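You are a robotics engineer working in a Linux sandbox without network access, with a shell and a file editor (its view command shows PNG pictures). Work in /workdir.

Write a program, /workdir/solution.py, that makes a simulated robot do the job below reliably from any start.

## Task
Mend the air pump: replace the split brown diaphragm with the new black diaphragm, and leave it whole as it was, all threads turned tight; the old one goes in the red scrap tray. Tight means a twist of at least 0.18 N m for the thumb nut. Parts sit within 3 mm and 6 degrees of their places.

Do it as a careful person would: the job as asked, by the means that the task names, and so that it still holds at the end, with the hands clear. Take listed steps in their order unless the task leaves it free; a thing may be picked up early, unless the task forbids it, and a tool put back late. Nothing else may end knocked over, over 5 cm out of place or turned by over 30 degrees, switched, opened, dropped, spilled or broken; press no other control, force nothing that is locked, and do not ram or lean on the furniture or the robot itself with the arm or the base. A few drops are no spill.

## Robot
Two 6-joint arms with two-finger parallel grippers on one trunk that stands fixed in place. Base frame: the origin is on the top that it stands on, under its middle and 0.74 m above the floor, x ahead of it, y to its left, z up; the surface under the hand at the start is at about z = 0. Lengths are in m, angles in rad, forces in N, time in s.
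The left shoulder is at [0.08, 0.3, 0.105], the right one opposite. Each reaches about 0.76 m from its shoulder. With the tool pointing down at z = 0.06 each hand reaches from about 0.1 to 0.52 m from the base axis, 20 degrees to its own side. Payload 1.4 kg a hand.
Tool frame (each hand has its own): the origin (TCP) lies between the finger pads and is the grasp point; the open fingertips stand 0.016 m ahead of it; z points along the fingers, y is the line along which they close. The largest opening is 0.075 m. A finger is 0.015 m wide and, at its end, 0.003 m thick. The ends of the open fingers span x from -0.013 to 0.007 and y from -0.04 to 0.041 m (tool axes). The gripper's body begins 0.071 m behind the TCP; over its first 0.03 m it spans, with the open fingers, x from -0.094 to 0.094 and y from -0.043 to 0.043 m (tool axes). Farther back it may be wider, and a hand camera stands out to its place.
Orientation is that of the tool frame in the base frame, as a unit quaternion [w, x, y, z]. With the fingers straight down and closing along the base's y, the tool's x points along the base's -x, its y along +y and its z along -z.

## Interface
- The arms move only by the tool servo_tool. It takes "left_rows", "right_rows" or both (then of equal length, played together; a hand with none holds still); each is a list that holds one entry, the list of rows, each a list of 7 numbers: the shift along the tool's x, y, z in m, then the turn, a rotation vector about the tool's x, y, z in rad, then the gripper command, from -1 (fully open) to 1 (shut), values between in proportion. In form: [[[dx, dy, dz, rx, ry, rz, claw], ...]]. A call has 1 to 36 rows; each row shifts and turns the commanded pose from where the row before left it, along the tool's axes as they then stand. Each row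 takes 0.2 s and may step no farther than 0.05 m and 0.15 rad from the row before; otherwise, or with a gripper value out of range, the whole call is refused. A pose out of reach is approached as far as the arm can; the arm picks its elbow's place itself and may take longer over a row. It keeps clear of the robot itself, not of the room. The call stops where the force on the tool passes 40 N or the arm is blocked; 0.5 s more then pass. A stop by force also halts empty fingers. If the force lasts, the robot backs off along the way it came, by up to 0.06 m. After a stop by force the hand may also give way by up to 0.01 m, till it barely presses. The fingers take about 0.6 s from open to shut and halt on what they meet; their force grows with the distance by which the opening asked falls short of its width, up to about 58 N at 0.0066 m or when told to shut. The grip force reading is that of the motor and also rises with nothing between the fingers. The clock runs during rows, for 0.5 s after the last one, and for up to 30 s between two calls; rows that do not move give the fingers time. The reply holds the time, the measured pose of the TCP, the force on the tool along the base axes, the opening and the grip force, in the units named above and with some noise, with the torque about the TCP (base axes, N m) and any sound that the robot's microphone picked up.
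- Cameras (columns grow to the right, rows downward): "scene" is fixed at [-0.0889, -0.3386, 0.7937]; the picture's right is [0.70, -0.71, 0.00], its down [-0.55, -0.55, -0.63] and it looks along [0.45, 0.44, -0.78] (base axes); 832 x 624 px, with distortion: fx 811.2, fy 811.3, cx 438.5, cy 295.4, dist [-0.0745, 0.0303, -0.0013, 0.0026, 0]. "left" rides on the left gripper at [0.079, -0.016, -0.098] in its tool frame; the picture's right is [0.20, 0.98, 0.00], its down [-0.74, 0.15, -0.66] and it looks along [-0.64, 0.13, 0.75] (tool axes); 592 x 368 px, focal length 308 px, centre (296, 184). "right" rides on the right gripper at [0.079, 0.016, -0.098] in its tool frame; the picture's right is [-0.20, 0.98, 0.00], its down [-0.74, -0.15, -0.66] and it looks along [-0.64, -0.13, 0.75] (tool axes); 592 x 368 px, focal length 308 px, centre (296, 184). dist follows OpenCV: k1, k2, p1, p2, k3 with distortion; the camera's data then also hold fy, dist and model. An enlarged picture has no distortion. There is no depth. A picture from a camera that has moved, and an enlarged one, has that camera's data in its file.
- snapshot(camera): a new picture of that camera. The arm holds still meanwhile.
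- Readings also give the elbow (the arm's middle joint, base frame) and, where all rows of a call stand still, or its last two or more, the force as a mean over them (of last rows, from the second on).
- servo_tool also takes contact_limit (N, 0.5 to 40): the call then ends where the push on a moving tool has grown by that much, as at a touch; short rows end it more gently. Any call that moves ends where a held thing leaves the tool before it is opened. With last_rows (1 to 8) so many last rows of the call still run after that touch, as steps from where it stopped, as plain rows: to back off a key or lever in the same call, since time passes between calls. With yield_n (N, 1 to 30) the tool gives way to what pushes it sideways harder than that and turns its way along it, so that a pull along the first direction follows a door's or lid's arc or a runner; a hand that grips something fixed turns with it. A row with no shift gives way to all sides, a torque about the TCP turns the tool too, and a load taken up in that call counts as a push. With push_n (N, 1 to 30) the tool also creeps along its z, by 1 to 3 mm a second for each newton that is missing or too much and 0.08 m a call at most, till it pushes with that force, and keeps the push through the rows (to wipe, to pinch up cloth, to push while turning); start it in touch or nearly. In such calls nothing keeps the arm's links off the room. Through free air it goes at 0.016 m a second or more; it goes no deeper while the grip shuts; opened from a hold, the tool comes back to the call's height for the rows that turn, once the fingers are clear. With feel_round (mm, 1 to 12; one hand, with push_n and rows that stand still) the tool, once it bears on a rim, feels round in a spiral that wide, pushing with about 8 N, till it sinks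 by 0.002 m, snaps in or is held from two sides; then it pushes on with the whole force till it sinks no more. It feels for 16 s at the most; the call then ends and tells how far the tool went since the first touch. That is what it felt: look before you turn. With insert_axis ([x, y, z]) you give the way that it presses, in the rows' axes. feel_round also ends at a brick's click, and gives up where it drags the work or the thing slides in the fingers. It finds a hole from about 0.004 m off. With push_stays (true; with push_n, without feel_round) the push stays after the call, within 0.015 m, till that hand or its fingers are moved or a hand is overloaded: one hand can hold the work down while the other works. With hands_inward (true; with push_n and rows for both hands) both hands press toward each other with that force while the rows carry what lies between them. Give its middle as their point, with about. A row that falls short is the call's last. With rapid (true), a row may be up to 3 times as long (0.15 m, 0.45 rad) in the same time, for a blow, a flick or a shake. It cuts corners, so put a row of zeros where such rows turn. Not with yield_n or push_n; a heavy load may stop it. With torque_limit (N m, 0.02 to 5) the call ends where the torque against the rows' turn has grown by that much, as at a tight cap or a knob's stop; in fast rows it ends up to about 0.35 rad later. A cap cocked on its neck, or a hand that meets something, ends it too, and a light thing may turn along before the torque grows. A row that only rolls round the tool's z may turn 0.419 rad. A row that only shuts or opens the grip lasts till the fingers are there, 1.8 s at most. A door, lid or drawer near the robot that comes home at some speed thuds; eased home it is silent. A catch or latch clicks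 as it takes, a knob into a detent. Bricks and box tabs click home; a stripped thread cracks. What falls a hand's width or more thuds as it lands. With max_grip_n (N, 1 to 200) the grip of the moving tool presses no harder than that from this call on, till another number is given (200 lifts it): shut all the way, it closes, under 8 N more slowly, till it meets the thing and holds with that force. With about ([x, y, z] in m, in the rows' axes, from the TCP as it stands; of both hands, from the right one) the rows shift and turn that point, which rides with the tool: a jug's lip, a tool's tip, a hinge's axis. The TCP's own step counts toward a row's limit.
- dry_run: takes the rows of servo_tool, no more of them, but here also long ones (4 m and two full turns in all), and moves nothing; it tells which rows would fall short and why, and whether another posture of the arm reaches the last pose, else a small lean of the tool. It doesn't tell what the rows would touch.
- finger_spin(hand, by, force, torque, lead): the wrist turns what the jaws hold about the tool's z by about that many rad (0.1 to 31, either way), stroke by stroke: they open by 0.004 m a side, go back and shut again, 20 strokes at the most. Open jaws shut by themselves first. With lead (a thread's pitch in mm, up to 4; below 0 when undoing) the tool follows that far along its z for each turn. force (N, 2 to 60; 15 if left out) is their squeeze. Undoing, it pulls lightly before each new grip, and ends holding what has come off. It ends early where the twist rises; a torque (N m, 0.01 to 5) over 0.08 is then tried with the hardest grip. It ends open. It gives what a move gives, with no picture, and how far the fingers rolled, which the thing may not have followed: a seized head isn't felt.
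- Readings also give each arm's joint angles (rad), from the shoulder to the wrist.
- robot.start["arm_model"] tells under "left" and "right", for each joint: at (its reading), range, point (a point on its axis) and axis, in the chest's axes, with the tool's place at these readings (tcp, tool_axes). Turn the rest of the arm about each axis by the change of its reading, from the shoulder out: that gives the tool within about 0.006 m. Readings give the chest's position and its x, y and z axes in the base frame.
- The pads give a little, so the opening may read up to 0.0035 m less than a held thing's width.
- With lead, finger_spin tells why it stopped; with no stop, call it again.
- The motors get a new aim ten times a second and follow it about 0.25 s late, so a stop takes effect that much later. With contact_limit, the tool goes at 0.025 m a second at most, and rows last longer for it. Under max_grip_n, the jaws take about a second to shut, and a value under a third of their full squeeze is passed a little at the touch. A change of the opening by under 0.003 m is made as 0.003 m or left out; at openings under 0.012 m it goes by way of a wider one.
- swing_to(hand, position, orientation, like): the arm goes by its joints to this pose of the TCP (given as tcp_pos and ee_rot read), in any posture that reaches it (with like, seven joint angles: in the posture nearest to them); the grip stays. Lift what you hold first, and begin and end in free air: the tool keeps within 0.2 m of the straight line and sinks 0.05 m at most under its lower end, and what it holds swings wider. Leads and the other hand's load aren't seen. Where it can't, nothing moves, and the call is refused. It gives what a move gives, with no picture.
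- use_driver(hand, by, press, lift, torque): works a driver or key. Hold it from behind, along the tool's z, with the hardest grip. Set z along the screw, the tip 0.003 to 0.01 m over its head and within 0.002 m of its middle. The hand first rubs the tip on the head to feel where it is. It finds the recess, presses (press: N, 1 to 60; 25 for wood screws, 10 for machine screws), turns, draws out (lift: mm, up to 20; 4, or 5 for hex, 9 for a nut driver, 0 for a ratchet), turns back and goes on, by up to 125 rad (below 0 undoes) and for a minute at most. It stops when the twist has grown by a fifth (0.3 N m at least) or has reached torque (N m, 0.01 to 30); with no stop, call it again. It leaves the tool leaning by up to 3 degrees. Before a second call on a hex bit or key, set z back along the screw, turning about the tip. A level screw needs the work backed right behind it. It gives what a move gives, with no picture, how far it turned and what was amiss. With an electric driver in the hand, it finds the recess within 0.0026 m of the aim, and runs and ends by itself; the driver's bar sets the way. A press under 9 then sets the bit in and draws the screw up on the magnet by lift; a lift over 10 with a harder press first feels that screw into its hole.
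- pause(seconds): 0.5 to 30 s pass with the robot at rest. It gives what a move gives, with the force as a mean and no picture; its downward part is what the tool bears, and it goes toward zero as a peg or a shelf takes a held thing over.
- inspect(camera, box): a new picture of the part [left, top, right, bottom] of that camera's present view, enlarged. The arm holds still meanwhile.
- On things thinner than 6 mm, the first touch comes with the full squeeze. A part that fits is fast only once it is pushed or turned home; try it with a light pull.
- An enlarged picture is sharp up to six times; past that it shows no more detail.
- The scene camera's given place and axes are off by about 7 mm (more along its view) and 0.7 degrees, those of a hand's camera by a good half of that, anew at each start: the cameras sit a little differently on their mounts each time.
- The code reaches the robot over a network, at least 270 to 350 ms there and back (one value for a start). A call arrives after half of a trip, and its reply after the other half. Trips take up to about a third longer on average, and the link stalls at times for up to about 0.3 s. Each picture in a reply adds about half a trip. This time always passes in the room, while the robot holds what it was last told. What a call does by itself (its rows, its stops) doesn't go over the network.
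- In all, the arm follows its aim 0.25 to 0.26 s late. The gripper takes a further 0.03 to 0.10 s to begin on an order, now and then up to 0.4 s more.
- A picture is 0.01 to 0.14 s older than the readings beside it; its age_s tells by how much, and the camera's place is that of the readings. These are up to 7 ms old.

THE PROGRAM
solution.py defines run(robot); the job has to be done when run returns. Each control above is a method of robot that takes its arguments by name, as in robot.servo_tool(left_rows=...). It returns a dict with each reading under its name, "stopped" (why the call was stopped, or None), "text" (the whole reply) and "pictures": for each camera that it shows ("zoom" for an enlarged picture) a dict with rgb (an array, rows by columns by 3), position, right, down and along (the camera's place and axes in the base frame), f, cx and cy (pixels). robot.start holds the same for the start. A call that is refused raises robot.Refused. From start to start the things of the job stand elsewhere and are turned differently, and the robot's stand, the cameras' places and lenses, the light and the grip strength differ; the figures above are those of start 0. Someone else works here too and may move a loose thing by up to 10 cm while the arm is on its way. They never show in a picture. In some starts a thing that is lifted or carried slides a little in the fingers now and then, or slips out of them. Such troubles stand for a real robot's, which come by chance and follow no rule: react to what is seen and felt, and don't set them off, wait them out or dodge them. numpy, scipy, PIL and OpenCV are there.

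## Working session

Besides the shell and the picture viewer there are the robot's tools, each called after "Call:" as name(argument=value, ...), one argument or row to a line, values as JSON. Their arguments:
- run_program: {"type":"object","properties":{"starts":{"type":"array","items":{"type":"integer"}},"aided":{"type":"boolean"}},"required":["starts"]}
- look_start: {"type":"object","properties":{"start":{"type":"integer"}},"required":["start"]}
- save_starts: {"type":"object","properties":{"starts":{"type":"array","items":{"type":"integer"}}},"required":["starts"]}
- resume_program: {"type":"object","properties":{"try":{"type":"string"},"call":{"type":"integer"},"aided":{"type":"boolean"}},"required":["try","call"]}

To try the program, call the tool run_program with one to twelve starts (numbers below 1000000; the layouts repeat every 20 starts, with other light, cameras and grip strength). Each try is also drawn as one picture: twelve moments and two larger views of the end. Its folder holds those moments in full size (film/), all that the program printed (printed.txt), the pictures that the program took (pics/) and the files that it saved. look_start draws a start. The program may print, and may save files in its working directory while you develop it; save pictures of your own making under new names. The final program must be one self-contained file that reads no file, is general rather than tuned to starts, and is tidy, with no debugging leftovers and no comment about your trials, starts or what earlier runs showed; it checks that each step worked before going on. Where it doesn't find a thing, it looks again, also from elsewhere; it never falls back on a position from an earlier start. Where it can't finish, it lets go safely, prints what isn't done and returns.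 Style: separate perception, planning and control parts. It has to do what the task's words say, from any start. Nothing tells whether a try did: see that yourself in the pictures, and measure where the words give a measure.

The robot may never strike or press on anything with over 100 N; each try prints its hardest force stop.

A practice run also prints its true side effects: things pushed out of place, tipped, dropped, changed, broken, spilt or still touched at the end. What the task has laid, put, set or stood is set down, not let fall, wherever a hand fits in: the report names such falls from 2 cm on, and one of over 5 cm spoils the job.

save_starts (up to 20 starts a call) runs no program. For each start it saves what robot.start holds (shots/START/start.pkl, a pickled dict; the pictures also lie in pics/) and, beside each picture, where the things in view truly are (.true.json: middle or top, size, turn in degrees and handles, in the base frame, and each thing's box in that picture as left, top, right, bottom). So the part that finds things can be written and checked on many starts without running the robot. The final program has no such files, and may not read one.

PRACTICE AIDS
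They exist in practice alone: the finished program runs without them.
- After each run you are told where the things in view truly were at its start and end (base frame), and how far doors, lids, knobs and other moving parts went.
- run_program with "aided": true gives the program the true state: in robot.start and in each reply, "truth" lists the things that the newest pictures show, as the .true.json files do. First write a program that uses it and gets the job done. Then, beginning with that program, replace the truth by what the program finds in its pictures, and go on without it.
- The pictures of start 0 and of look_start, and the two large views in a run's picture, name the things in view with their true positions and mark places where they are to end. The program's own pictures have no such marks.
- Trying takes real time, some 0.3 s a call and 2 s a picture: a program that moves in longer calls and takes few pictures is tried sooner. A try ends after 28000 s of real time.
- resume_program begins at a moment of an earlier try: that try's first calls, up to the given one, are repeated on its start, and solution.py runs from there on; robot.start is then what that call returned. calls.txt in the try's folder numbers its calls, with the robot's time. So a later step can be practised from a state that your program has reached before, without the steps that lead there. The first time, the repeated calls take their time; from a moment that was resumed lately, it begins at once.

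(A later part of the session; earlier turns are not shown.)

```bash
cd /workdir && cat src/50_hand.py src/55_station.py
```

```text
# ======================================================================================
# Control: one hand
# ======================================================================================

class Hand(Arm):
    """Moves one hand by true poses, and looks with its camera."""

    def __init__(self, robot, side):
        super().__init__(side, robot.start)
        self.robot, self.reply = robot, robot.start
        self.claw, self.aim, self.heard = -1.0, None, ""
        self.given_mount, self.looks = inv(self.read) @ View(robot.start["pictures"][side]).given, 1
        self.mount, self.mounted, self.calibrated, self.grey = self.given_mount, False, False, np.float32([4.9, 0, 0])
        self.load, self.grasp, self.first_grasp, self.partner = None, None, None, None

    def reading(self, name):
        return np.array(self.reply[f"{self.side}_{name}"])

    @property
    def read(self):
        w, x, y, z = self.reading("ee_rot")
        return frame(Rotation.from_quat([x, y, z, w]).as_matrix(), self.reading("tcp_pos"))

    @property
    def pose(self):
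        return self.error.true(self.read)

    @property
    def gap(self):
        return float(self.reading("finger_gap"))

    @property
    def empty(self):
        return gripper(self.side, int(self.gap / MM))

    @property
    def body(self):
        return Solid(self.empty.shapes + placed(self.load.shapes, self.grasp)) if self.load else self.empty

    def mask(self, view, margin):
        """The pixels of this hand's view that the two grippers cover."""
        other = placed(self.partner.empty.shapes, self.partner.pose)
        return finger_mask(view, self.gap, margin) | view.mask(clouds(other))

    def picture(self):
        """A picture that is posed by the arm's model."""
        view = View(self.robot.snapshot(camera=self.side)["pictures"][self.side])
        self.looks += 1
        scatter = difference(self.given_mount, inv(self.read) @ view.given)
        self.given_mount = nudged(self.given_mount, np.clip(scatter, -0.002, 0.002) / min(self.looks, 20))
        read = view.given @ inv(self.given_mount)
        view.pose, view.mount, view.gap = self.error.true(read) @ self.mount, self.mount, self.gap
        doubt = self.error.doubt(read) + np.diag([1.5 * MM] * 3 + [0.008] * 3) ** 2
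        view.doubt = carried(doubt, view.eye - view.tool[:3, 3])
        view.covered = self.mask(view, 3)
        return view

    def learn(self, view):
        doubt = carried(view.doubt, view.tool[:3, 3] - view.eye)
        self.error.learn(view.given @ inv(self.given_mount), view.tool, doubt)
        self.base = self.error.base()

    def measure_mount(self):
        """Finds how the camera truly sits from pictures of the fingers; returns whether they showed well enough."""
        views = []
        for gap in (20 * MM, 45 * MM, OPEN):
            self.open(gap)
            views.append(self.picture())
        mount, support = fit_mount(views, self.given_mount)
        self.mounted = support > 0.4
        self.mount = mount if self.mounted else self.mount
        return self.mounted

    def look(self, board):
        """A picture whose pose is taken from the grid where that shows; the arm's model learns from it."""
        view = self.picture()
        if register(view, board) and self.aim is None:
            self.learn(view)
        self.grey = view.balance(board, self.grey)
        if self.load:
            self.load.pose = view.tool @ self.grasp
        return view

    def close_up(self, view, points):
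        """An enlarged picture of what lies round these points, posed like the view just taken."""
        uv = view.project(points)
        half = np.clip(0.65 * (np.ptp(uv, axis=0) / view.size).max(), 0.12, 0.5) * view.size
        middle = np.clip((uv.min(0) + uv.max(0)) / 2, half, view.size - half)
        box = [int(value) for value in np.r_[middle - half, middle + half]]
        zoom = View(self.robot.inspect(camera=self.side, box=box)["pictures"]["zoom"])
        zoom.pose, zoom.grey = view.pose @ inv(view.given) @ zoom.given, view.grey
        zoom.mount = inv(view.tool) @ zoom.pose
        zoom.covered = self.mask(zoom, int(2 * zoom.f / view.f))
        return zoom

    def rows(self, reads, start=None, limits=(0.045, 0.14)):
        """Rows through poses as they read."""
        rows, here = [], self.read if start is None else start
        for read in reads:
            for pose in between(here, read, *limits):
                step = inv(here) @ pose
                rows.append([float(value) for value in (*step[:3, 3], *rotvec(step[:3, :3]), self.claw)])
                here = pose
        return rows

    def rows_along(self, legs, start=None):
        """Rows through legs of true poses, with a halt between the legs."""
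        here, rows = self.read if start is None else start, []
        for leg in legs:
            reads = [self.error.read(pose) for pose in leg]
            rows += self.still(bool(rows)) + self.rows(reads, here)
            here = reads[-1]
        return rows

    def way_to(self, tool):
        """Long rows, for a dry run, that swing over a pose and come down to it."""
        swing = self.swing(self.pose, raised(tool, 0.05))
        poses = [swing[int(k)] for k in np.linspace(0, len(swing) - 1, 9)[1:]] + between(swing[-1], tool, 0.02, 1)
        return self.rows([self.error.read(pose) for pose in poses], limits=(1, 3))

    def is_barred_from(self, tool):
        """Asks the robot whether it would keep the hand from a pose, so as to stay clear of its own body."""
        return "robot's body" in self.robot.dry_run(**{f"{self.side}_rows": [self.way_to(tool)]})["text"]

    def still(self, count=1):
        return [[0.0] * 6 + [float(self.claw)]] * count

    def send(self, rows, **options):
        """Plays rows; returns why they were stopped, if they were. A stop takes the load off both arms' joints."""
        for first in range(0, len(rows), 36):
            self.reply = self.robot.servo_tool(**{f"{self.side}_rows": [rows[first:first + 36]]}, **options)
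            if self.reply["stopped"]:
                self.aim = self.partner.aim = None
            for sound in re.findall(r"heard:.*\b(pop|snap)\b", self.reply["text"]):
                self.heard = self.partner.heard = sound
            if self.load and (self.gap < 6 * MM or "left the tool" in (self.reply["stopped"] or "")):
                raise Lost(self.load, f"has slipped out of the {self.side} hand")
            if self.reply["stopped"]:
                return self.reply["stopped"]
        return None

    def follow(self, legs, tolerance=5 * MM):
        """Goes along legs of poses, corrects what is left beyond the tolerance and makes sure of being there."""
        target = legs[-1][-1]
        for _ in range(4):
            stopped = self.send(self.rows_along(legs))
            off = difference(self.pose, target)
            left = max(norm(off[:3]), 0.05 * norm(off[3:]))
            blocked = stopped or left > 0.06 or left > 0.025 and norm(self.reading("ft_force")) > 10
            if blocked or left < tolerance:
                break
            legs = [between(self.pose, target, 0.01, 0.1)]
        if blocked or left > tolerance + 3 * MM:
            self.mishaps.append(target)
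            raise Trouble(f"the {self.side} hand does not get to its place ({stopped or 'it falls short'})")

    def move(self, target, tolerance=5 * MM, step=0.012):
        self.follow([between(self.pose, target, step, 0.1)], tolerance)

    def sink(self, depth, step=4 * MM):
        """Goes straight down, whether or not something stops the hand on the way."""
        self.send(self.rows_along([between(self.pose, raised(self.pose, -depth), step, 0.1)]))

    def turn(self, pivot, angle, rise=0.0, **options):
        """Turns about the vertical through a point in one quick stroke; returns why that was stopped, if it was."""
        start, shares = self.pose, np.linspace(0, 1, int(abs(angle) / (17 * DEG)) + 2)[1:]
        reads = [self.error.read(raised(about(pivot, UP * angle * share) @ start, rise * share)) for share in shares]
        return self.send(self.rows(reads, limits=(0.1, 0.4)), rapid=True, **options)

    def exert(self, force=ZERO, point=ZERO, at=None):
        """Loads the joints so that the tool, held where it is or at a read pose, exerts this force at a point."""
        aim = self.kinematics.loaded(self.read if at is None else at, force, point)
        start, self.aim = self.read if self.aim is None else self.aim, aim
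        return self.send(self.rows([aim], start, (8 * MM, 0.05)) + self.still(2))

    def relax(self):
        if self.aim is not None:
            self.exert()
            self.aim = None

    def open(self, gap):
        self.claw, self.load = 1 - 2 * min(gap, OPEN) / OPEN, None
        self.send(self.still())
        if self.gap > gap + 6 * MM:
            self.open(OPEN)
            raise Trouble(f"something is between the fingers of the {self.side} hand")

    def shut(self, force):
        self.claw = 1.0
        self.send(self.still(), max_grip_n=force)


# ======================================================================================
# Control: getting the hands about, and keeping track of the things
# ======================================================================================

class Station:
    """The two hands at the bench."""

    def __init__(self, robot):
        self.robot, self.bench, self.current, self.recent = robot, Bench(), None, []
        self.hands = left, right = Hand(robot, "left"), Hand(robot, "right")
        left.partner, right.partner = right, left

    def lying(self, *left_out):
        return self.bench.loose(*left_out, *(hand.load for hand in self.hands))

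    def obstacles(self, *left_out):
        held = [hand.load for hand in self.hands if hand.load]
        return [] if self.bench.board is None else surroundings(self.bench, self.hands, *left_out, *held)

    def way(self, hand, goal):
        obstacles = self.obstacles() + [Solid(placed(hand.partner.body.shapes, hand.partner.pose), 0.015)]
        return route(hand, hand.body, hand.pose, goal, obstacles)

    def travel(self, hand, goal, tolerance=8 * MM):
        legs = self.way(hand, goal)
        if legs is None:
            hand.mishaps.append(goal)
            raise Trouble(f"there is no clear way for the {hand.side} hand")
        hand.follow(legs, tolerance)

    def lift_clear(self, hand):
        clear = lifted(hand, hand.body, hand.pose, CRUISE)
        if clear is not None and clear[2, 3] > hand.pose[2, 3] + 5 * MM:
            hand.send(hand.rows_along([between(hand.pose, clear, 0.01, 0.1)]))

    def is_resting(self, hand):
        return norm(difference(hand.pose, rest_pose(hand, self.bench.board))[:3]) < 0.04

    def rest(self, hand):
        """Takes a hand to its resting place; if the other one is in the way, that one goes first."""
        goal, other = rest_pose(hand, self.bench.board), hand.partner
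        if not self.is_resting(hand):
            if not self.is_resting(other) and self.way(hand, goal) is None:
                self.travel(other, rest_pose(other, self.bench.board), 0.02)
            self.travel(hand, goal, 0.02)

    def rest_both(self):
        for hand in sorted(self.hands, key=lambda hand: hand is not self.current):
            self.rest(hand)

    def use(self, hand):
        """Gives a hand the bench to itself."""
        if hand is self.current and not self.is_resting(hand.partner):
            self.rest(hand)
        self.rest(hand.partner)
        self.current = hand

    def nearest_hand(self, point):
        return min(self.hands,
                   key=lambda hand: norm(hand.base - point) - 0.1 * (hand is self.current) + 0.3 * bool(hand.load))

    def calibrate(self, hand):
        """Learns how the hand's camera sits and where the board lies before it."""
        bench = self.bench
        self.use(hand)
        for tool in survey_poses(hand):
            self.travel(hand, tool, 0.02)
            if not hand.mounted and not hand.measure_mount():
                continue
            view = hand.picture()
            expected, board = view.tool, find_board(view)
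            if board is not None:
                if bench.board is None:
                    off = difference(view.tool, expected)
                    bench.board = flat(*off[:2]) @ about(view.tool[:3, 3], UP * off[5] / 2) @ board
                view.pose = bench.board @ inv(board) @ view.pose
                hand.learn(view)
                hand.grey, hand.calibrated = view.balance(bench.board, hand.grey), True
                self.recent.append(view)
                return self.look_ahead(hand)
        raise Trouble(f"the {hand.side} hand's camera does not make out the board")

    def look_ahead(self, hand):
        """Looks between the two arms as well; with one look alone, a far reach could mistake the grid's squares."""
        for _ in self.hover(self.bench.board[:3, 3] * [1, 0, 0], hand=hand):
            self.recent += self.views(hand)

    def views(self, hand, points=None):
        """A picture, and a close-up of the points if there are any."""
        view = hand.look(self.bench.board)
        return [view] if points is None else [view, hand.close_up(view, points)]

    def hover(self, point, back=0.03, hand=None):
        """Takes a hand to one vantage on a point after the other, and yields it there."""
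        hand = hand or self.nearest_hand(point)
        self.use(hand)
        for tool in vantages(hand, hand.body, point, self.bench.board, self.obstacles(), back):
            self.travel(hand, tool)
            yield hand

    def lookouts(self, part):
        """Views from ever more places, beginning where a part was last seen."""
        near = (self.current.pose if part.pose is None else part.pose)[:3, 3] * [1, 1, 0]
        spots = [apply(self.bench.board, [x, y, 0]) for x in (-0.27, -0.09, 0.09, 0.27) for y in (-0.16, 0.04)]
        for spot in [near] * (part.pose is not None) + sorted(spots, key=lambda spot: norm(spot - near)):
            for hand in self.hover(spot):
                self.recent += self.views(hand)
                yield self.recent[-1]

    def examine(self, part, point):
        """Looks at a point from two sides, and places the part if it shows there."""
        bench, close_ups = self.bench, []
        ring = point + Cylinder.spokes(HEADINGS[::3]) * (np.abs(part.kind.footprint).max() + 0.025)
        for hand in self.hover(point, 0.03 if part.period else 0.08):
            view, close_up = self.views(hand, ring)
            self.recent.append(view)
            close_ups.append(close_up)
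        sighting = close_ups and (search(close_ups, part, bench) or search(close_ups[::-1], part, bench))
        if sighting:
            part.place(sighting.pose)
            if part.seat is not None and not bench.pump.lost and is_on_pins(part, inv(bench.pump.pose) @ part.pose):
                part.sits, part.astray = inv(bench.pump.pose) @ part.pose, False

    def find(self, part):
        """Follows up whatever looks like a lost part; the poorer leads wait till the whole bench has been seen."""
        lookouts, pending, tried, seen = self.lookouts(part), [], [], 0
        while part.lost:
            pending += [(score - 0.2 * sum(norm(point - other) < 0.03 for other in tried), point)
                        for view in self.recent[seen:] for score, point in leads(view, part, self.bench)]
            pending = [(score, point) for score, point in pending if not tried or norm(point - tried[-1]) > 0.03]
            seen, (score, point) = len(self.recent), max(pending, key=lambda lead: lead[0], default=(0, None))
            if score > 0.55 and len(tried) < 10 or next(lookouts, None) is None:
                if point is None or len(tried) > 16:
                    raise Trouble(f"the {part.name} cannot be found")
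                tried.append(point)
                self.examine(part, point)
                if part.lost and score > 0.7:
                    self.current.mishaps.append(self.current.pose)

    def forget(self, part):
        """Gives up what is known of a part's place, and the pictures from before."""
        for hand in self.hands:
            if hand.load is part:
                hand.load = None
        part.pose, part.sits, part.lost, self.recent = self.bench.pose_of(part), None, True, []
        part.astray = part.seat is not None

    def confirm(self, views, part):
        """Measures a loose part, or the pump, which should be where it was last seen."""
        sighting = sight_again(views, part, self.bench)
        if sighting is None:
            raise Lost(part)
        if norm(sighting.pose[:3, 3] - part.pose[:3, 3]) > 0.012:
            raise Lost(part, "has moved")
        part.place(sighting.pose)

    def measure(self, views, part):
        """Measures a part where it lies, or where it sits on the pump."""
        bench = self.bench
        if part.sits is None:
            return self.confirm(views, part)
        self.confirm(views, bench.pump)
        sighting = sight_seated(views, part, bench)
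        if sighting is None:
            raise Lost(part)
        part.sits = inv(bench.pump.pose) @ sighting.pose

    def glance(self, hand, part):
        """Measures a part from where the hand is, unless it lies mostly hidden from there."""
        views = self.views(hand)
        if part.sits is not None or Likeness(views, part, self.bench)(part.pose)[1].max() > 0.35:
            self.measure(views, part)

    def views_of(self, part):
        """Takes a hand over a part, and returns what it sees there from two sides."""
        views = [self.views(hand)[0] for hand in self.hover(self.bench.pose_of(part)[:3, 3])]
        if not views:
            raise Trouble(f"the {part.name} is out of the hands' sight")
        return views
```

```bash
cd /workdir && cat src/57_skills.py src/40_kin.py
```

```text
# ======================================================================================
# Control: taking, setting down and fitting parts
# ======================================================================================

SLACK = 4 * MM  # how far above its place a part may be let go


class Handling(Station):

    def holder(self, part):
        return next((hand for hand in self.hands if hand.load is part), None)

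    def approach(self, hand, part, tool):
        """Brings the open fingers round a part, from above and by sight, to about this pose."""
        bench, gap = self.bench, min(part.kind.width + PLAY, OPEN)
        anchor = bench.pose_of(part)

        def aim():
            pose = bench.pose_of(part)
            if part.period:
                return pose @ inv(anchor) @ tool
            return flat(*(apply(pose, part.kind.pinch) - apply(anchor, part.kind.pinch))) @ tool

        if abs(hand.gap - gap) > 3 * MM:
            self.lift_clear(hand)
            hand.open(gap)
        self.travel(hand, raised(tool, 0.05 if hand.room(raised(tool, 0.05)) > 0 else 0.03))
        for height, tolerance in ((0.022, 2 * MM), (0, 1.5 * MM)):
            self.glance(hand, part)
            hand.move(raised(aim(), height), tolerance)
        self.glance(hand, part)
        if norm(difference(hand.pose, aim())[:3]) > 1.5 * MM:
            hand.move(aim(), 1.5 * MM)

    def grip(self, hand, part, force):
        hand.shut(force)
        if not 0.3 * part.kind.width < hand.gap < 1.1 * part.kind.width + 2 * MM:
            raise Trouble(f"the fingers have not got hold of the {part.name}")

    def take(self, hand, part, pose):
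        """From now on the gripped part, which is at this pose, goes with the hand."""
        hand.load, hand.grasp = part, inv(hand.pose) @ pose
        hand.grasp[1, 3] -= apply(hand.grasp, part.kind.pinch)[1]
        hand.first_grasp = hand.grasp
        part.pose, part.sits = pose, None

    def check_hold(self, hand, points=None):
        """Sees how the load sits in the fingers, and returns the views."""
        part = hand.load
        own = apply(hand.pose @ hand.grasp, edge_points(part.shapes))
        views = self.views(hand, None if points is None else np.r_[own, points])
        tool = views[0].tool
        steady, slipped = (sight_held(views, part, tool, hand.first_grasp, hand.gap, slip) for slip in (False, True))
        if slipped.good and slipped.found > 1.25 * steady.found:
            hand.grasp = hand.first_grasp = inv(tool) @ slipped.pose @ hand.first_grasp
        elif steady.good:
            hand.grasp = inv(tool) @ steady.pose @ hand.first_grasp
        part.pose = tool @ hand.grasp
        return views

    def seize(self, part, plan):
        hand, bench = plan.arm, self.bench
        self.use(hand)
        spin = inv(bench.pose_of(part)) @ plan.pick.pose
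        self.approach(hand, part, plan.pick.tool)
        self.grip(hand, part, part.kind.grip)
        hand.look(bench.board)
        self.take(hand, part, bench.pose_of(part) @ spin)
        return hand

    def pick(self, part, plan):
        rise, hand = pick_rise(part), self.seize(part, plan)
        hand.move(raised(hand.pose, rise), step=6 * MM)
        self.check_hold(hand)

    def peek(self, hand, tool, points):
        """Views of the points from beside a pose, if the load would hide them from there."""
        if in_sight(hand, hand.body, tool, points) > 0.25:
            return None
        self.travel(hand, beside(hand, hand.body, tool, points, self.obstacles()))
        return self.views(hand, points)

    def set_down(self, hand, reach, rise):
        """Lowers the load till it stands, and lets go."""
        self.use(hand)
        part, above = hand.load, raised(reach.tool, rise)
        patch = apply(reach.pose, part.kind.footprint + 0.012 * np.sign(part.kind.footprint))
        if views := self.peek(hand, above, patch):
            self.check_place(part, views, patch)
        self.travel(hand, above)
        self.check_place(part, self.check_hold(hand), patch)
        tool = reach.pose @ inv(hand.grasp)
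        if hand.room(tool) < -0.03 or headroom(hand.empty, raised(tool, SLACK), self.obstacles()) < -2 * MM:
            raise Trouble(f"the {part.name} has shifted in the fingers")
        hand.move(raised(tool, 6 * MM), 2 * MM)
        hand.sink(hand.pose[2, 3] - tool[2, 3] + 1.5 * MM)
        if part.period and not is_upright(reach.pose):
            self.slide_out(hand)
        elif 20 * DEG < tilt_of(reach.pose) < 70 * DEG:
            self.tip_upright(hand, reach.pose)
        hand.open(part.kind.width + PLAY)
        part.place(reach.pose)
        part.astray = False
        hand.move(raised(hand.pose, 0.03))

    def slide_out(self, hand):
        """Presses a rolled part onto its edge, so that it rolls on in a light grip, and draws the fingers off it."""
        hand.shut(4)
        hand.sink(0.025, 2 * MM)
        hand.open(hand.gap + PLAY / 2)
        back = flat(*unit(hand.pose[:2, 2]) * -0.035, 4 * MM) @ hand.pose
        hand.send(hand.rows_along([between(hand.pose, back, 5 * MM, 0.1)]))

    def tip_upright(self, hand, pose):
        """Rolls a tilted part over the edge that it stands on, so that it swivels in a light grip."""
        part, start = hand.load, hand.pose
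        points = apply(pose, edge_points(part.shapes, 1 * MM))
        edge, pinch = points[points[:, 2].argmin()], apply(pose, part.kind.pinch)
        turn = unit(np.cross(pose[:3, 2], UP)) * tilt_of(pose)
        shifts = [apply(about(edge, turn * share), pinch) - pinch - 3 * MM * UP for share in np.linspace(0, 0.9, 10)]
        hand.shut(4)
        hand.send(hand.rows_along([[flat(*shift) @ start for shift in shifts]]))

    def check_place(self, load, views, patch):
        """Makes sure that the tray is under a part that goes into it, and that any other place is still bare."""
        if norm(patch.mean(0) - self.bench.tray.pose[:3, 3]) < 0.03:
            self.confirm(views, self.bench.tray)
        elif part := intruder(views[0], patch, self.bench, load):
            raise Lost(part, "has moved")

    def plan(self, part, goal_for, spares=(), anyhow=False):
        """How to take a part to a goal: by its usual grasp, else by the first of the spare ones that serves.

        To take it `anyhow` is to grip it as if it stood upright.
        """
        obstacles, model = self.obstacles(part), self.bench.stand_in(part) if anyhow else part
        plans = (plan for pinch in [part.kind.pinch] + [(x * MM, 0, z * MM) for x, z in spares]
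                 for plan in plan_transfers(self.hands, model, pinch, goal_for, self.bench, obstacles, self.current))
        return next((plan for plan in islice(plans, 40) if not plan.arm.is_barred_from(plan.pick.tool)), None)

    def reach_for(self, hand, goal):
        best = partial(choose, hand, hand.load, hand.grasp, goal, self.bench.board, self.obstacles())
        return best() or best(SLACK)

    def park(self, part, onward=None):
        """Takes a part, if it is not yet held, and sets it down in a free place, as upright as may be."""
        board, obstacles, stood = self.bench.board, self.obstacles(part), is_upright(self.bench.pose_of(part))
        relay = onward and relay_goal(self.bench, part, self.hands, onward, obstacles)
        goals = {hand: relay or parking_goal(self.bench, part, [hand]) for hand in self.hands}

        def goal_for(hand, grasp):
            if part.period:
                return rolling_goal(goals[hand], part, grasp)
            return righting_goal(goals[hand], part, hand, grasp, board, obstacles)

        if not self.holder(part):
            spares = part.kind.spares
            plan = self.plan(part, goal_for, spares) or self.plan(part, goal_for, spares, anyhow=True)
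            if plan is None:
                raise Lost(part, "seems to lie where no hand can move it")
            self.pick(part, plan)
        hand = self.holder(part)
        goal = goal_for(hand, hand.grasp)
        reach = self.reach_for(hand, goal) or self.reach_for(hand, replace(goal, suits=None))
        if reach is None:
            raise Trouble(f"the {hand.side} hand has no place for the {part.name}")
        self.set_down(hand, reach, goal.rise)
        if stood and is_upright(reach.pose):
            self.confirm(self.views(hand), part)
        else:
            self.forget(part)
            self.find(part)

    def fetch(self, part, goal_of):
        """Gets a part into a hand that can take it to a goal, by way of the other hand if need be."""
        for _ in range(12):
            hand, goal = self.holder(part), goal_of(self.bench, part)
            if hand:
                if reach := self.reach_for(hand, goal):
                    return hand, reach, goal.rise
                self.park(part, goal)
            elif not is_upright(self.bench.pose_of(part)):
                self.park(part)
            elif plan := self.plan(part, lambda hand, grasp: goal):
                self.pick(part, plan)
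            else:
                self.park(part, goal)
        raise Trouble(f"no hand can bring the {part.name} to its place")

    def line_up(self, hand, part, reach):
        """Holds the load just over its pins, and measures both; returns its seat in the pump's frame."""
        self.use(hand)
        bench = self.bench
        seat, aside = inv(bench.pump.pose) @ reach.pose, None
        if part is bench.cover:
            chassis = apply(bench.pump.pose, edge_points(BLOCK, 0.02))
            aside = self.peek(hand, raised(reach.tool, part.kind.rise), chassis)
        if aside:
            self.confirm(aside, bench.pump)
        for height in np.unique([max(part.kind.rise, part.kind.entry + 0.02), part.kind.entry + 0.012])[::-1]:
            tool = raised(bench.pump.pose @ seat, height) @ inv(hand.grasp)
            if height > part.kind.entry + 0.015:
                self.travel(hand, tool if hand.room(tool) > 0 else raised(reach.tool, part.kind.rise), 2 * MM)
            else:
                hand.move(tool, 1.5 * MM, 6 * MM)
            pins = apply(bench.pump.pose @ seat, part.kind.footprint + UP * part.kind.entry)
            views = self.check_hold(hand, pins)
            if not aside:
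                self.confirm(views, bench.pump)
            if part.kind is NUT:
                part.seat = sight_stud(views, part, bench)
                seat[:2, 3] = part.seat[:2, 3]
        return seat

    def feel_height(self, hand, nut, goal):
        """Rests the nut on top of its stud, which tells what a picture cannot: how far it is from the camera."""
        aside = flat(*hand.pose[:2, 1] * 4.5 * MM) @ goal
        hand.move(raised(aside, nut.kind.entry + 5 * MM) @ inv(hand.grasp), 1.2 * MM)
        hand.sink((hand.pose @ hand.grasp)[2, 3] - goal[2, 3] - nut.kind.entry + 6 * MM, 1.5 * MM)
        view = self.check_hold(hand)[0]
        ray, error = nut.pose[:3, 3] - view.eye, goal[2, 3] + nut.kind.entry - nut.pose[2, 3]
        if error > 3 * MM:
            raise Lost(self.bench.pump, "has no stud where the nut came down")
        nut.pose = flat(*ray / ray[2] * error) @ nut.pose
        hand.grasp = hand.first_grasp = inv(view.tool) @ nut.pose

    def engage(self, hand, part, reach):
        """Sets the load on its pins, trying again beside the spot till it is seen to sink onto them."""
        seat, entry, pressed, touched = self.line_up(hand, part, reach), part.kind.entry, 0.0, False
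        if part.kind is NUT:
            self.feel_height(hand, part, self.bench.pump.pose @ seat)
            touched = True
        for _ in range(10):
            goal = self.bench.pump.pose @ seat
            off = difference(goal, part.pose)
            if off[2] < entry - 2 * MM and norm(off[:2]) < 2.5 * MM:
                return goal
            astray = norm(off[:2]) + abs(off[5]) * part.kind.footprint[:, 0].max() * 0.5 * bool(part.period)
            over = off[2] < entry + 5 * MM
            depth = entry - 4.5 * MM if over and (astray < 2 * MM or touched) else entry + 2.5 * MM
            top = max(entry + 5 * MM, off[2]) + pressed
            legs = [] if over and astray < 0.6 * MM and not touched else [[raised(goal, top) @ inv(hand.grasp)]]
            last = legs[0][0] if legs else hand.pose
            legs.append(between(last, raised(last, depth + pressed - (top if legs else off[2])), 1.2 * MM, 0.1))
            hand.send(hand.rows_along(legs))
            touched = depth < entry
            if touched and off[2] < entry + 1 * MM:
                self.check_hold(hand)
            else:
                hand.look(self.bench.board)
            pressed = max(0.0, part.pose[2, 3] - goal[2, 3] - depth) if touched else 0.0
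        hand.move(raised(hand.pose, 0.015))
        raise Trouble(f"the {part.name} does not go onto its pins")

    def let_go(self, hand, part):
        """Leaves the load on the pump."""
        hand.open(part.kind.width + PLAY)
        part.sits, part.astray = part.seat, False
        hand.move(raised(hand.pose, 0.03))
        self.measure(self.views(hand, apply(self.bench.pose_of(part), edge_points(part.shapes))), part)
        if not is_seated(part):
            raise Trouble(f"the {part.name} does not sit in its place")

# ======================================================================================
# Planning: the arm's kinematics and how far its true pose lies from its readings
# ======================================================================================

WRIST = np.array([-0.044, 0, -0.1])  # a point on the axis about which the hand rolls, in the tool's frame


class Kinematics:
    """A yaw joint, three parallel pitch joints, and a wrist whose last two axes meet."""
    MARGINS = np.array([0.05, 0.05, 0.10, 0.10, 0.10, 0.06])
    STIFFNESS = np.array([80.0, 80, 80, 10, 10, 10])

    def __init__(self, model, chest):
        self.used = [i for i, axis in enumerate(model["axis"]) if any(axis)]
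        self.at = np.array(model["at"])[self.used]
        self.axes = np.array([unit(model["axis"][i]) for i in self.used]) @ chest[:3, :3].T
        self.points = apply(chest, np.array(model["point"])[self.used])
        self.low, self.high = np.array(model["range"])[self.used].T
        u, _, vt = np.linalg.svd(np.array(model["tool_axes"]).T)
        self.tool = chest @ frame(u @ vt, model["tcp"])
        a, p = self.axes, self.points
        self.wrist = p[5] + a[5] * ((p[4] - p[5]) @ a[5])
        self.wrist_in_tool = apply(inv(self.tool), self.wrist)
        self.base = p[0]

    def chain(self, q):
        """Joint axes, points on them and the tool's pose."""
        T, axes, points = np.eye(4), [], []
        for axis, point, angle in zip(self.axes, self.points, q - self.at):
            axes.append(T[:3, :3] @ axis)
            points.append(apply(T, point))
            T = T @ about(point, axis * angle)
        return np.array(axes), np.array(points), T @ self.tool

    def forward(self, q):
        return self.chain(q)[2]

    def inverse(self, T):
        """Joint angles with the elbow up, and the least room that a joint has left (below 0: out of reach)."""
        a, p = self.axes, self.points
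        normal, d = a[1], np.zeros(6)
        d[0] = angle_about(a[0], self.wrist - p[0], apply(T, self.wrist_in_tool) - p[0])
        T = about(p[0], -a[0] * d[0]) @ T
        turn = T[:3, :3] @ self.tool[:3, :3].T
        roll_axis = turn @ a[5]
        d[4] = ((np.arcsin(np.clip(roll_axis @ normal, -1, 1)) - np.arcsin(a[5] @ normal))
                * np.sign(np.cross(a[4], a[5]) @ normal))
        pitch = angle_about(normal, rot(a[4] * d[4]) @ a[5], roll_axis)
        d[5] = rotvec(rot(-a[4] * d[4]) @ rot(-normal * pitch) @ turn) @ a[5]
        reach = apply(T, self.wrist_in_tool) + rot(normal * pitch) @ (p[3] - self.wrist) - p[1]
        upper, fore = p[2] - p[1], p[3] - p[2]
        cosine = (reach @ reach - upper @ upper - fore @ fore) / (2 * norm(upper) * norm(fore))
        bent = angle_about(normal, upper, fore)
        d[2] = np.sign(bent) * np.arccos(np.clip(cosine, -1, 1)) - bent
        d[1] = angle_about(normal, upper + rot(normal * d[2]) @ fore, reach)
        d[3] = pitch - d[1] - d[2]
        q = self.at + d
        q[5] = wrap(q[5])
        room = (np.minimum(q - self.low, self.high - q) - self.MARGINS).min()
        return q, min(room, 3 * (0.97 - cosine))

    def give(self, T, force, point):
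        """How far the soft joints give when the tool, held at T, exerts a force at a point."""
        axes, points, _ = self.chain(self.inverse(T)[0])
        return np.cross(axes, apply(T, point) - points) @ force / self.STIFFNESS

    def loaded(self, T, force, point):
        """The aim at which the tool, held at T, exerts a force at a point."""
        return self.forward(self.inverse(T)[0] + self.give(T, force, point))


class PoseError:
    """Learns, from looks at the grid, the twist between the tool's read pose and its true one.

    A Kalman filter over joint offsets, joint sag and small offsets at the base and at the tool;
    what the last look leaves unexplained is applied near the pose where it was taken.
    """
    MEAN = np.r_[0, -0.007, 0.01, 0.015, 0, 0, -0.02, -0.035, -0.05, np.zeros(12)]
    SPREAD = np.r_[[0.025] * 6, [0.02] * 3, [0.016] * 2, 0.003, [0.007] * 2, 0.03, [0.001] * 3, [0.006] * 3]
    SCATTER = np.r_[[0.6 * MM] * 3, [0.003] * 3]
    CENTRE = np.array([0.3, 0, 0])

    def __init__(self, kinematics):
        self.kinematics, self.state = kinematics, self.MEAN.copy()
        self.covariance, self.last = np.diag(self.SPREAD ** 2), None

    def distrust(self):
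        self.covariance, self.last = np.diag(self.SPREAD ** 2), None

    def terms(self, read):
        axes, points, _ = self.kinematics.chain(self.kinematics.inverse(read)[0])
        tcp, R = read[:3, 3], read[:3, :3]
        joints = np.r_[np.cross(axes, tcp - points).T, axes.T]
        levers = np.cross(axes, apply(read, WRIST) - points)[:, 2]
        return np.c_[joints, (joints * levers)[:, 1:4], lever_to(tcp - self.CENTRE), np.kron(np.eye(2), R)]

    def base(self):
        """Where the arm's foot seems to stand, to judge by the wrist's true place near it."""
        near = pointing_down(self.kinematics.base + [0.14, 0, 0], 0)
        return (self.kinematics.base + apply(self.true(near), WRIST) - apply(near, WRIST)) * [1, 1, 0]

    def twist(self, read):
        twist = self.terms(read) @ self.state
        if self.last is not None:
            apart = difference(self.last[0], read)
            twist += self.last[1] * np.exp(-(norm(apart[:3]) / 0.12) ** 2 - (norm(apart[3:]) / 0.9) ** 2)
        return twist

    def true(self, read):
        return nudged(read, self.twist(read))

    def read(self, true):
        read = true
        for _ in range(2):
            read = nudged(true, -self.twist(read))
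        return read

    def doubt(self, read):
        A = self.terms(read)
        return A @ self.covariance @ A.T + np.diag(self.SCATTER ** 2)

    def learn(self, read, true, covariance):
        A, twist = self.terms(read), difference(read, true)
        gain = self.covariance @ A.T @ inv(self.doubt(read) + covariance)
        self.state = self.state + gain @ (twist - A @ self.state)
        self.covariance = self.covariance - gain @ A @ self.covariance
        self.last = read, twist - A @ self.state


class Arm:
    """One arm's model, in terms of the tool's true pose."""

    def __init__(self, side, start):
        self.side = side
        chest = frame(np.array(start["chest axes"]).T, start["chest position"])
        self.kinematics = Kinematics(start["arm_model"][side], chest)
        self.error = PoseError(self.kinematics)
        self.base, self.mount, self.mishaps = self.kinematics.base * [1, 1, 0], np.eye(4), []

    def azimuth(self, point):
        return np.arctan2(point[1] - self.base[1], point[0] - self.base[0])

    def room(self, pose):
        return self.kinematics.inverse(self.error.read(pose))[1]

    def swing(self, start, goal):
        """Poses from start to goal with the joints turning evenly."""
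        a, b = (self.kinematics.inverse(self.error.read(pose))[0] for pose in (start, goal))
        count = int(np.abs(b - a).max() / 0.1) + 1
        return [self.error.true(self.kinematics.forward(a + (b - a) * k / count)) for k in range(1, count)] + [goal]
```

```bash
cd /workdir && cat sub.py && cat src/47_two.py && grep -h 'heard:' runs/072*/printed.txt runs/060*/printed.txt 2>/dev/null | sed 's/.*heard:/heard:/' | cut -c1-80 | sort | uniq -c | sort -rn | head -20; ls runs | tail -20
```

```text
def sub(f,a,b,n=1):
    import glob
    f=glob.glob(f'/workdir/src/{f}*')[0] if f[0].isdigit() else f
    s=open(f).read(); assert s.count(a)>=1,('missing',f,a); assert n!=1 or s.count(a)==1,('multiple',f,a); open(f,'w').write(s.replace(a,b))
def cut(f,a,b,new):
    import glob
    f=glob.glob(f'/workdir/src/{f}*')[0]; s=open(f).read(); i=s.index(a); j=s.index(b,i) if b else len(s); open(f,'w').write(s[:i]+new+s[j:])


# ======================================================================================
# Planning: turning a nut, and holding the pump down while the other hand pulls
# ======================================================================================

@dataclass
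class Strokes:
    """A grasp on a nut, and the headings between which the hand can turn it."""
    cost: float
    arm: Arm
    grasp: np.ndarray
    low: float
    high: float

    def tool(self, pose, heading):
        return flat(*pose[:3, 3], heading) @ inv(self.grasp)

    def heading(self, tool):
        middle = (self.low + self.high) / 2
        return middle + wrap(yaw_of(tool @ self.grasp) - middle)


def plan_strokes(arms, nut, bench, obstacles, current):
    seat, plans = bench.pump.pose @ nut.seat, []
    for arm, lean in product(arms, np.array([0, 4, 8, 12, 17, 22]) * DEG):
        body, grasp = gripper(arm.side, int((nut.kind.width + PLAY) / MM)), grasp_of(nut.kind.pinch, lean)

        def serves(heading):
            tool = flat(*seat[:3, 3], heading) @ inv(grasp)
            return min(arm.room(tool), arm.room(raised(tool, 0.025))) > 0 and headroom(body, tool, obstacles) > -1 * MM

        headings = arm.azimuth(seat[:3, 3]) + np.arange(-100, 101, 10) * DEG
        run = max((list(run) for good, run in groupby(headings, serves) if good), key=len, default=[])
        if len(run) > 8:
            cost = lean / (10 * DEG) + (21 - len(run)) / 4 + 0.4 * (arm is not current)
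            plans.append(Strokes(cost, arm, grasp, run[0], run[-1]))
    if not plans:
        raise Trouble(f"no hand can turn the {nut.name}")
    return min(plans, key=lambda plan: plan.cost)


PRESS_SPOTS = (12, 0, 22), (12, -13, 22), (12, 13, 22), (37, 0, 34), (-33, -18, 22), (-33, 18, 22)
PUMP_WEIGHT = 5.0


@dataclass
class Hold:
    """Shut fingertips on the chassis at a spot, given in the pump's frame."""
    arm: Arm
    spot: np.ndarray
    tool: np.ndarray

    @cached_property
    def cost(self):
        return self.press_for(16) / 4 + np.arccos(-self.tool[2, 2]) / (30 * DEG) + 2 * mishaps_near(self.arm, self.tool)

    @cached_property
    def strength(self):
        """The hardest press that the joints bear without giving so far that the arm counts as blocked."""
        return min(28, 0.42 / np.abs(self.arm.kinematics.give(self.tool, -UP, UP * FINGERTIP)).max())

    @cached_property
    def solid(self):
        return Solid(placed(gripper(self.arm.side, 0).shapes, self.tool), 0.012)

    def press_for(self, pull):
        """The force that keeps the chassis from tipping over any of its edges under a pull at the boss."""
        edges = np.array([(1, 0, 78), (-1, 0, 78), (0, 1, 28), (0, -1, 28)])
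        boss, spot = (edges[:, 2] - edges[:, :2] @ xy for xy in ((-12, 0), self.spot[:2] / MM))
        return ((pull * boss - PUMP_WEIGHT * edges[:, 2]) / spot).max()


def holds(arm, pump, obstacles):
    body, tips = gripper(arm.side, 0), np.array([(x, y, 16) for x in (-4.5, 5.5) for y in (-3, 3)]) * MM
    for spot, turn, lean, roll in product(np.array(PRESS_SPOTS) * MM, range(-60, 61, 20), (30, 42, 54, 66),
                                          (-105, -70, -35, 0, 35, 70, 105)):
        point = apply(pump, spot)
        R = pointing_down(ZERO, arm.azimuth(point) + turn * DEG, lean * DEG)[:3, :3] @ rot(UP * roll * DEG)
        corners = tips @ R.T
        tool = frame(R, point - np.r_[corners[:, :2].mean(0), corners[:, 2].min()])
        if apply(tool, body.points)[:, 2].min() > 0.02 and min(arm.room(tool), arm.room(raised(tool, 0.05))) > 0.05:
            if headroom(body, raised(tool, 4 * MM), obstacles) > 2.5 * MM:
                yield Hold(arm, spot, tool)


def pulls(arm, bench, obstacles):
    """The grasps on the old diaphragm; those with which it cannot go straight to the tray cost more."""
    part, tray = bench.old, tray_goal(bench, bench.old)
    body = gripper(arm.side, int((part.kind.width + PLAY) / MM))
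    for lean in 0, 10, -10, 20, -20, 30:
        grasp = grasp_of(part.kind.pinch, lean * DEG)
        detour = choose(arm, part, grasp, tray, bench.board, obstacles) is None
        for spun in spins(part, bench.pose_of(part)):
            tool = spun @ inv(grasp)
            room = min(arm.room(tool), arm.room(raised(tool, 0.05)))
            if room > 0.03 and headroom(body, tool, obstacles) > 0:
                cost = awkwardness(arm, tool, bench.board) + cramp(room) + 1.5 * detour
                yield Transfer(cost, arm, grasp, Reach(0, spun, tool))


def plan_pulls(arms, bench):
    """Pairs of a hold on the chassis and a grasp on the old diaphragm that leave each other room, the best first."""
    part, pairs, ranked = bench.old, [], []
    for puller, holder in (arms, arms[::-1]):
        grasps = list(pulls(puller, bench, surroundings(bench, arms, part)))
        if grasps:
            pairs += product(holds(holder, bench.pump.pose, surroundings(bench, arms)), grasps)
    for hold, pull in sorted(pairs, key=lambda pair: pair[0].cost + pair[1].cost):
        cost, body = hold.cost + pull.cost, gripper(pull.arm.side, int((part.kind.width + PLAY) / MM))
        while ranked and ranked[0][0] < cost:
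            yield ranked.pop(0)[1:]
        if norm(apply(hold.tool, (-0.03, 0, -0.09)) - apply(pull.pick.tool, (-0.03, 0, -0.09))) > 0.11:
            room = AMPLE
            for dz in (0, 0.02, 0.04):
                room = min(room, headroom(body, raised(pull.pick.tool, dz), [hold.solid])) if room > 4 * MM else room
            if room > 4 * MM:
                insort(ranked, (cost + max(0, 0.014 - room) / (4 * MM), hold, pull), key=lambda entry: entry[0])
    yield from (entry[1:] for entry in ranked)
067_start94
068_start96
069_start102
070_start111
071_start94
072_start132
072_start133
072_start134
072_start135
072_start136
072_start137
072_start138
072_start139
072_start140
072_start141
072_start142
072_start143
073_start139
074_start49
075_start139
```

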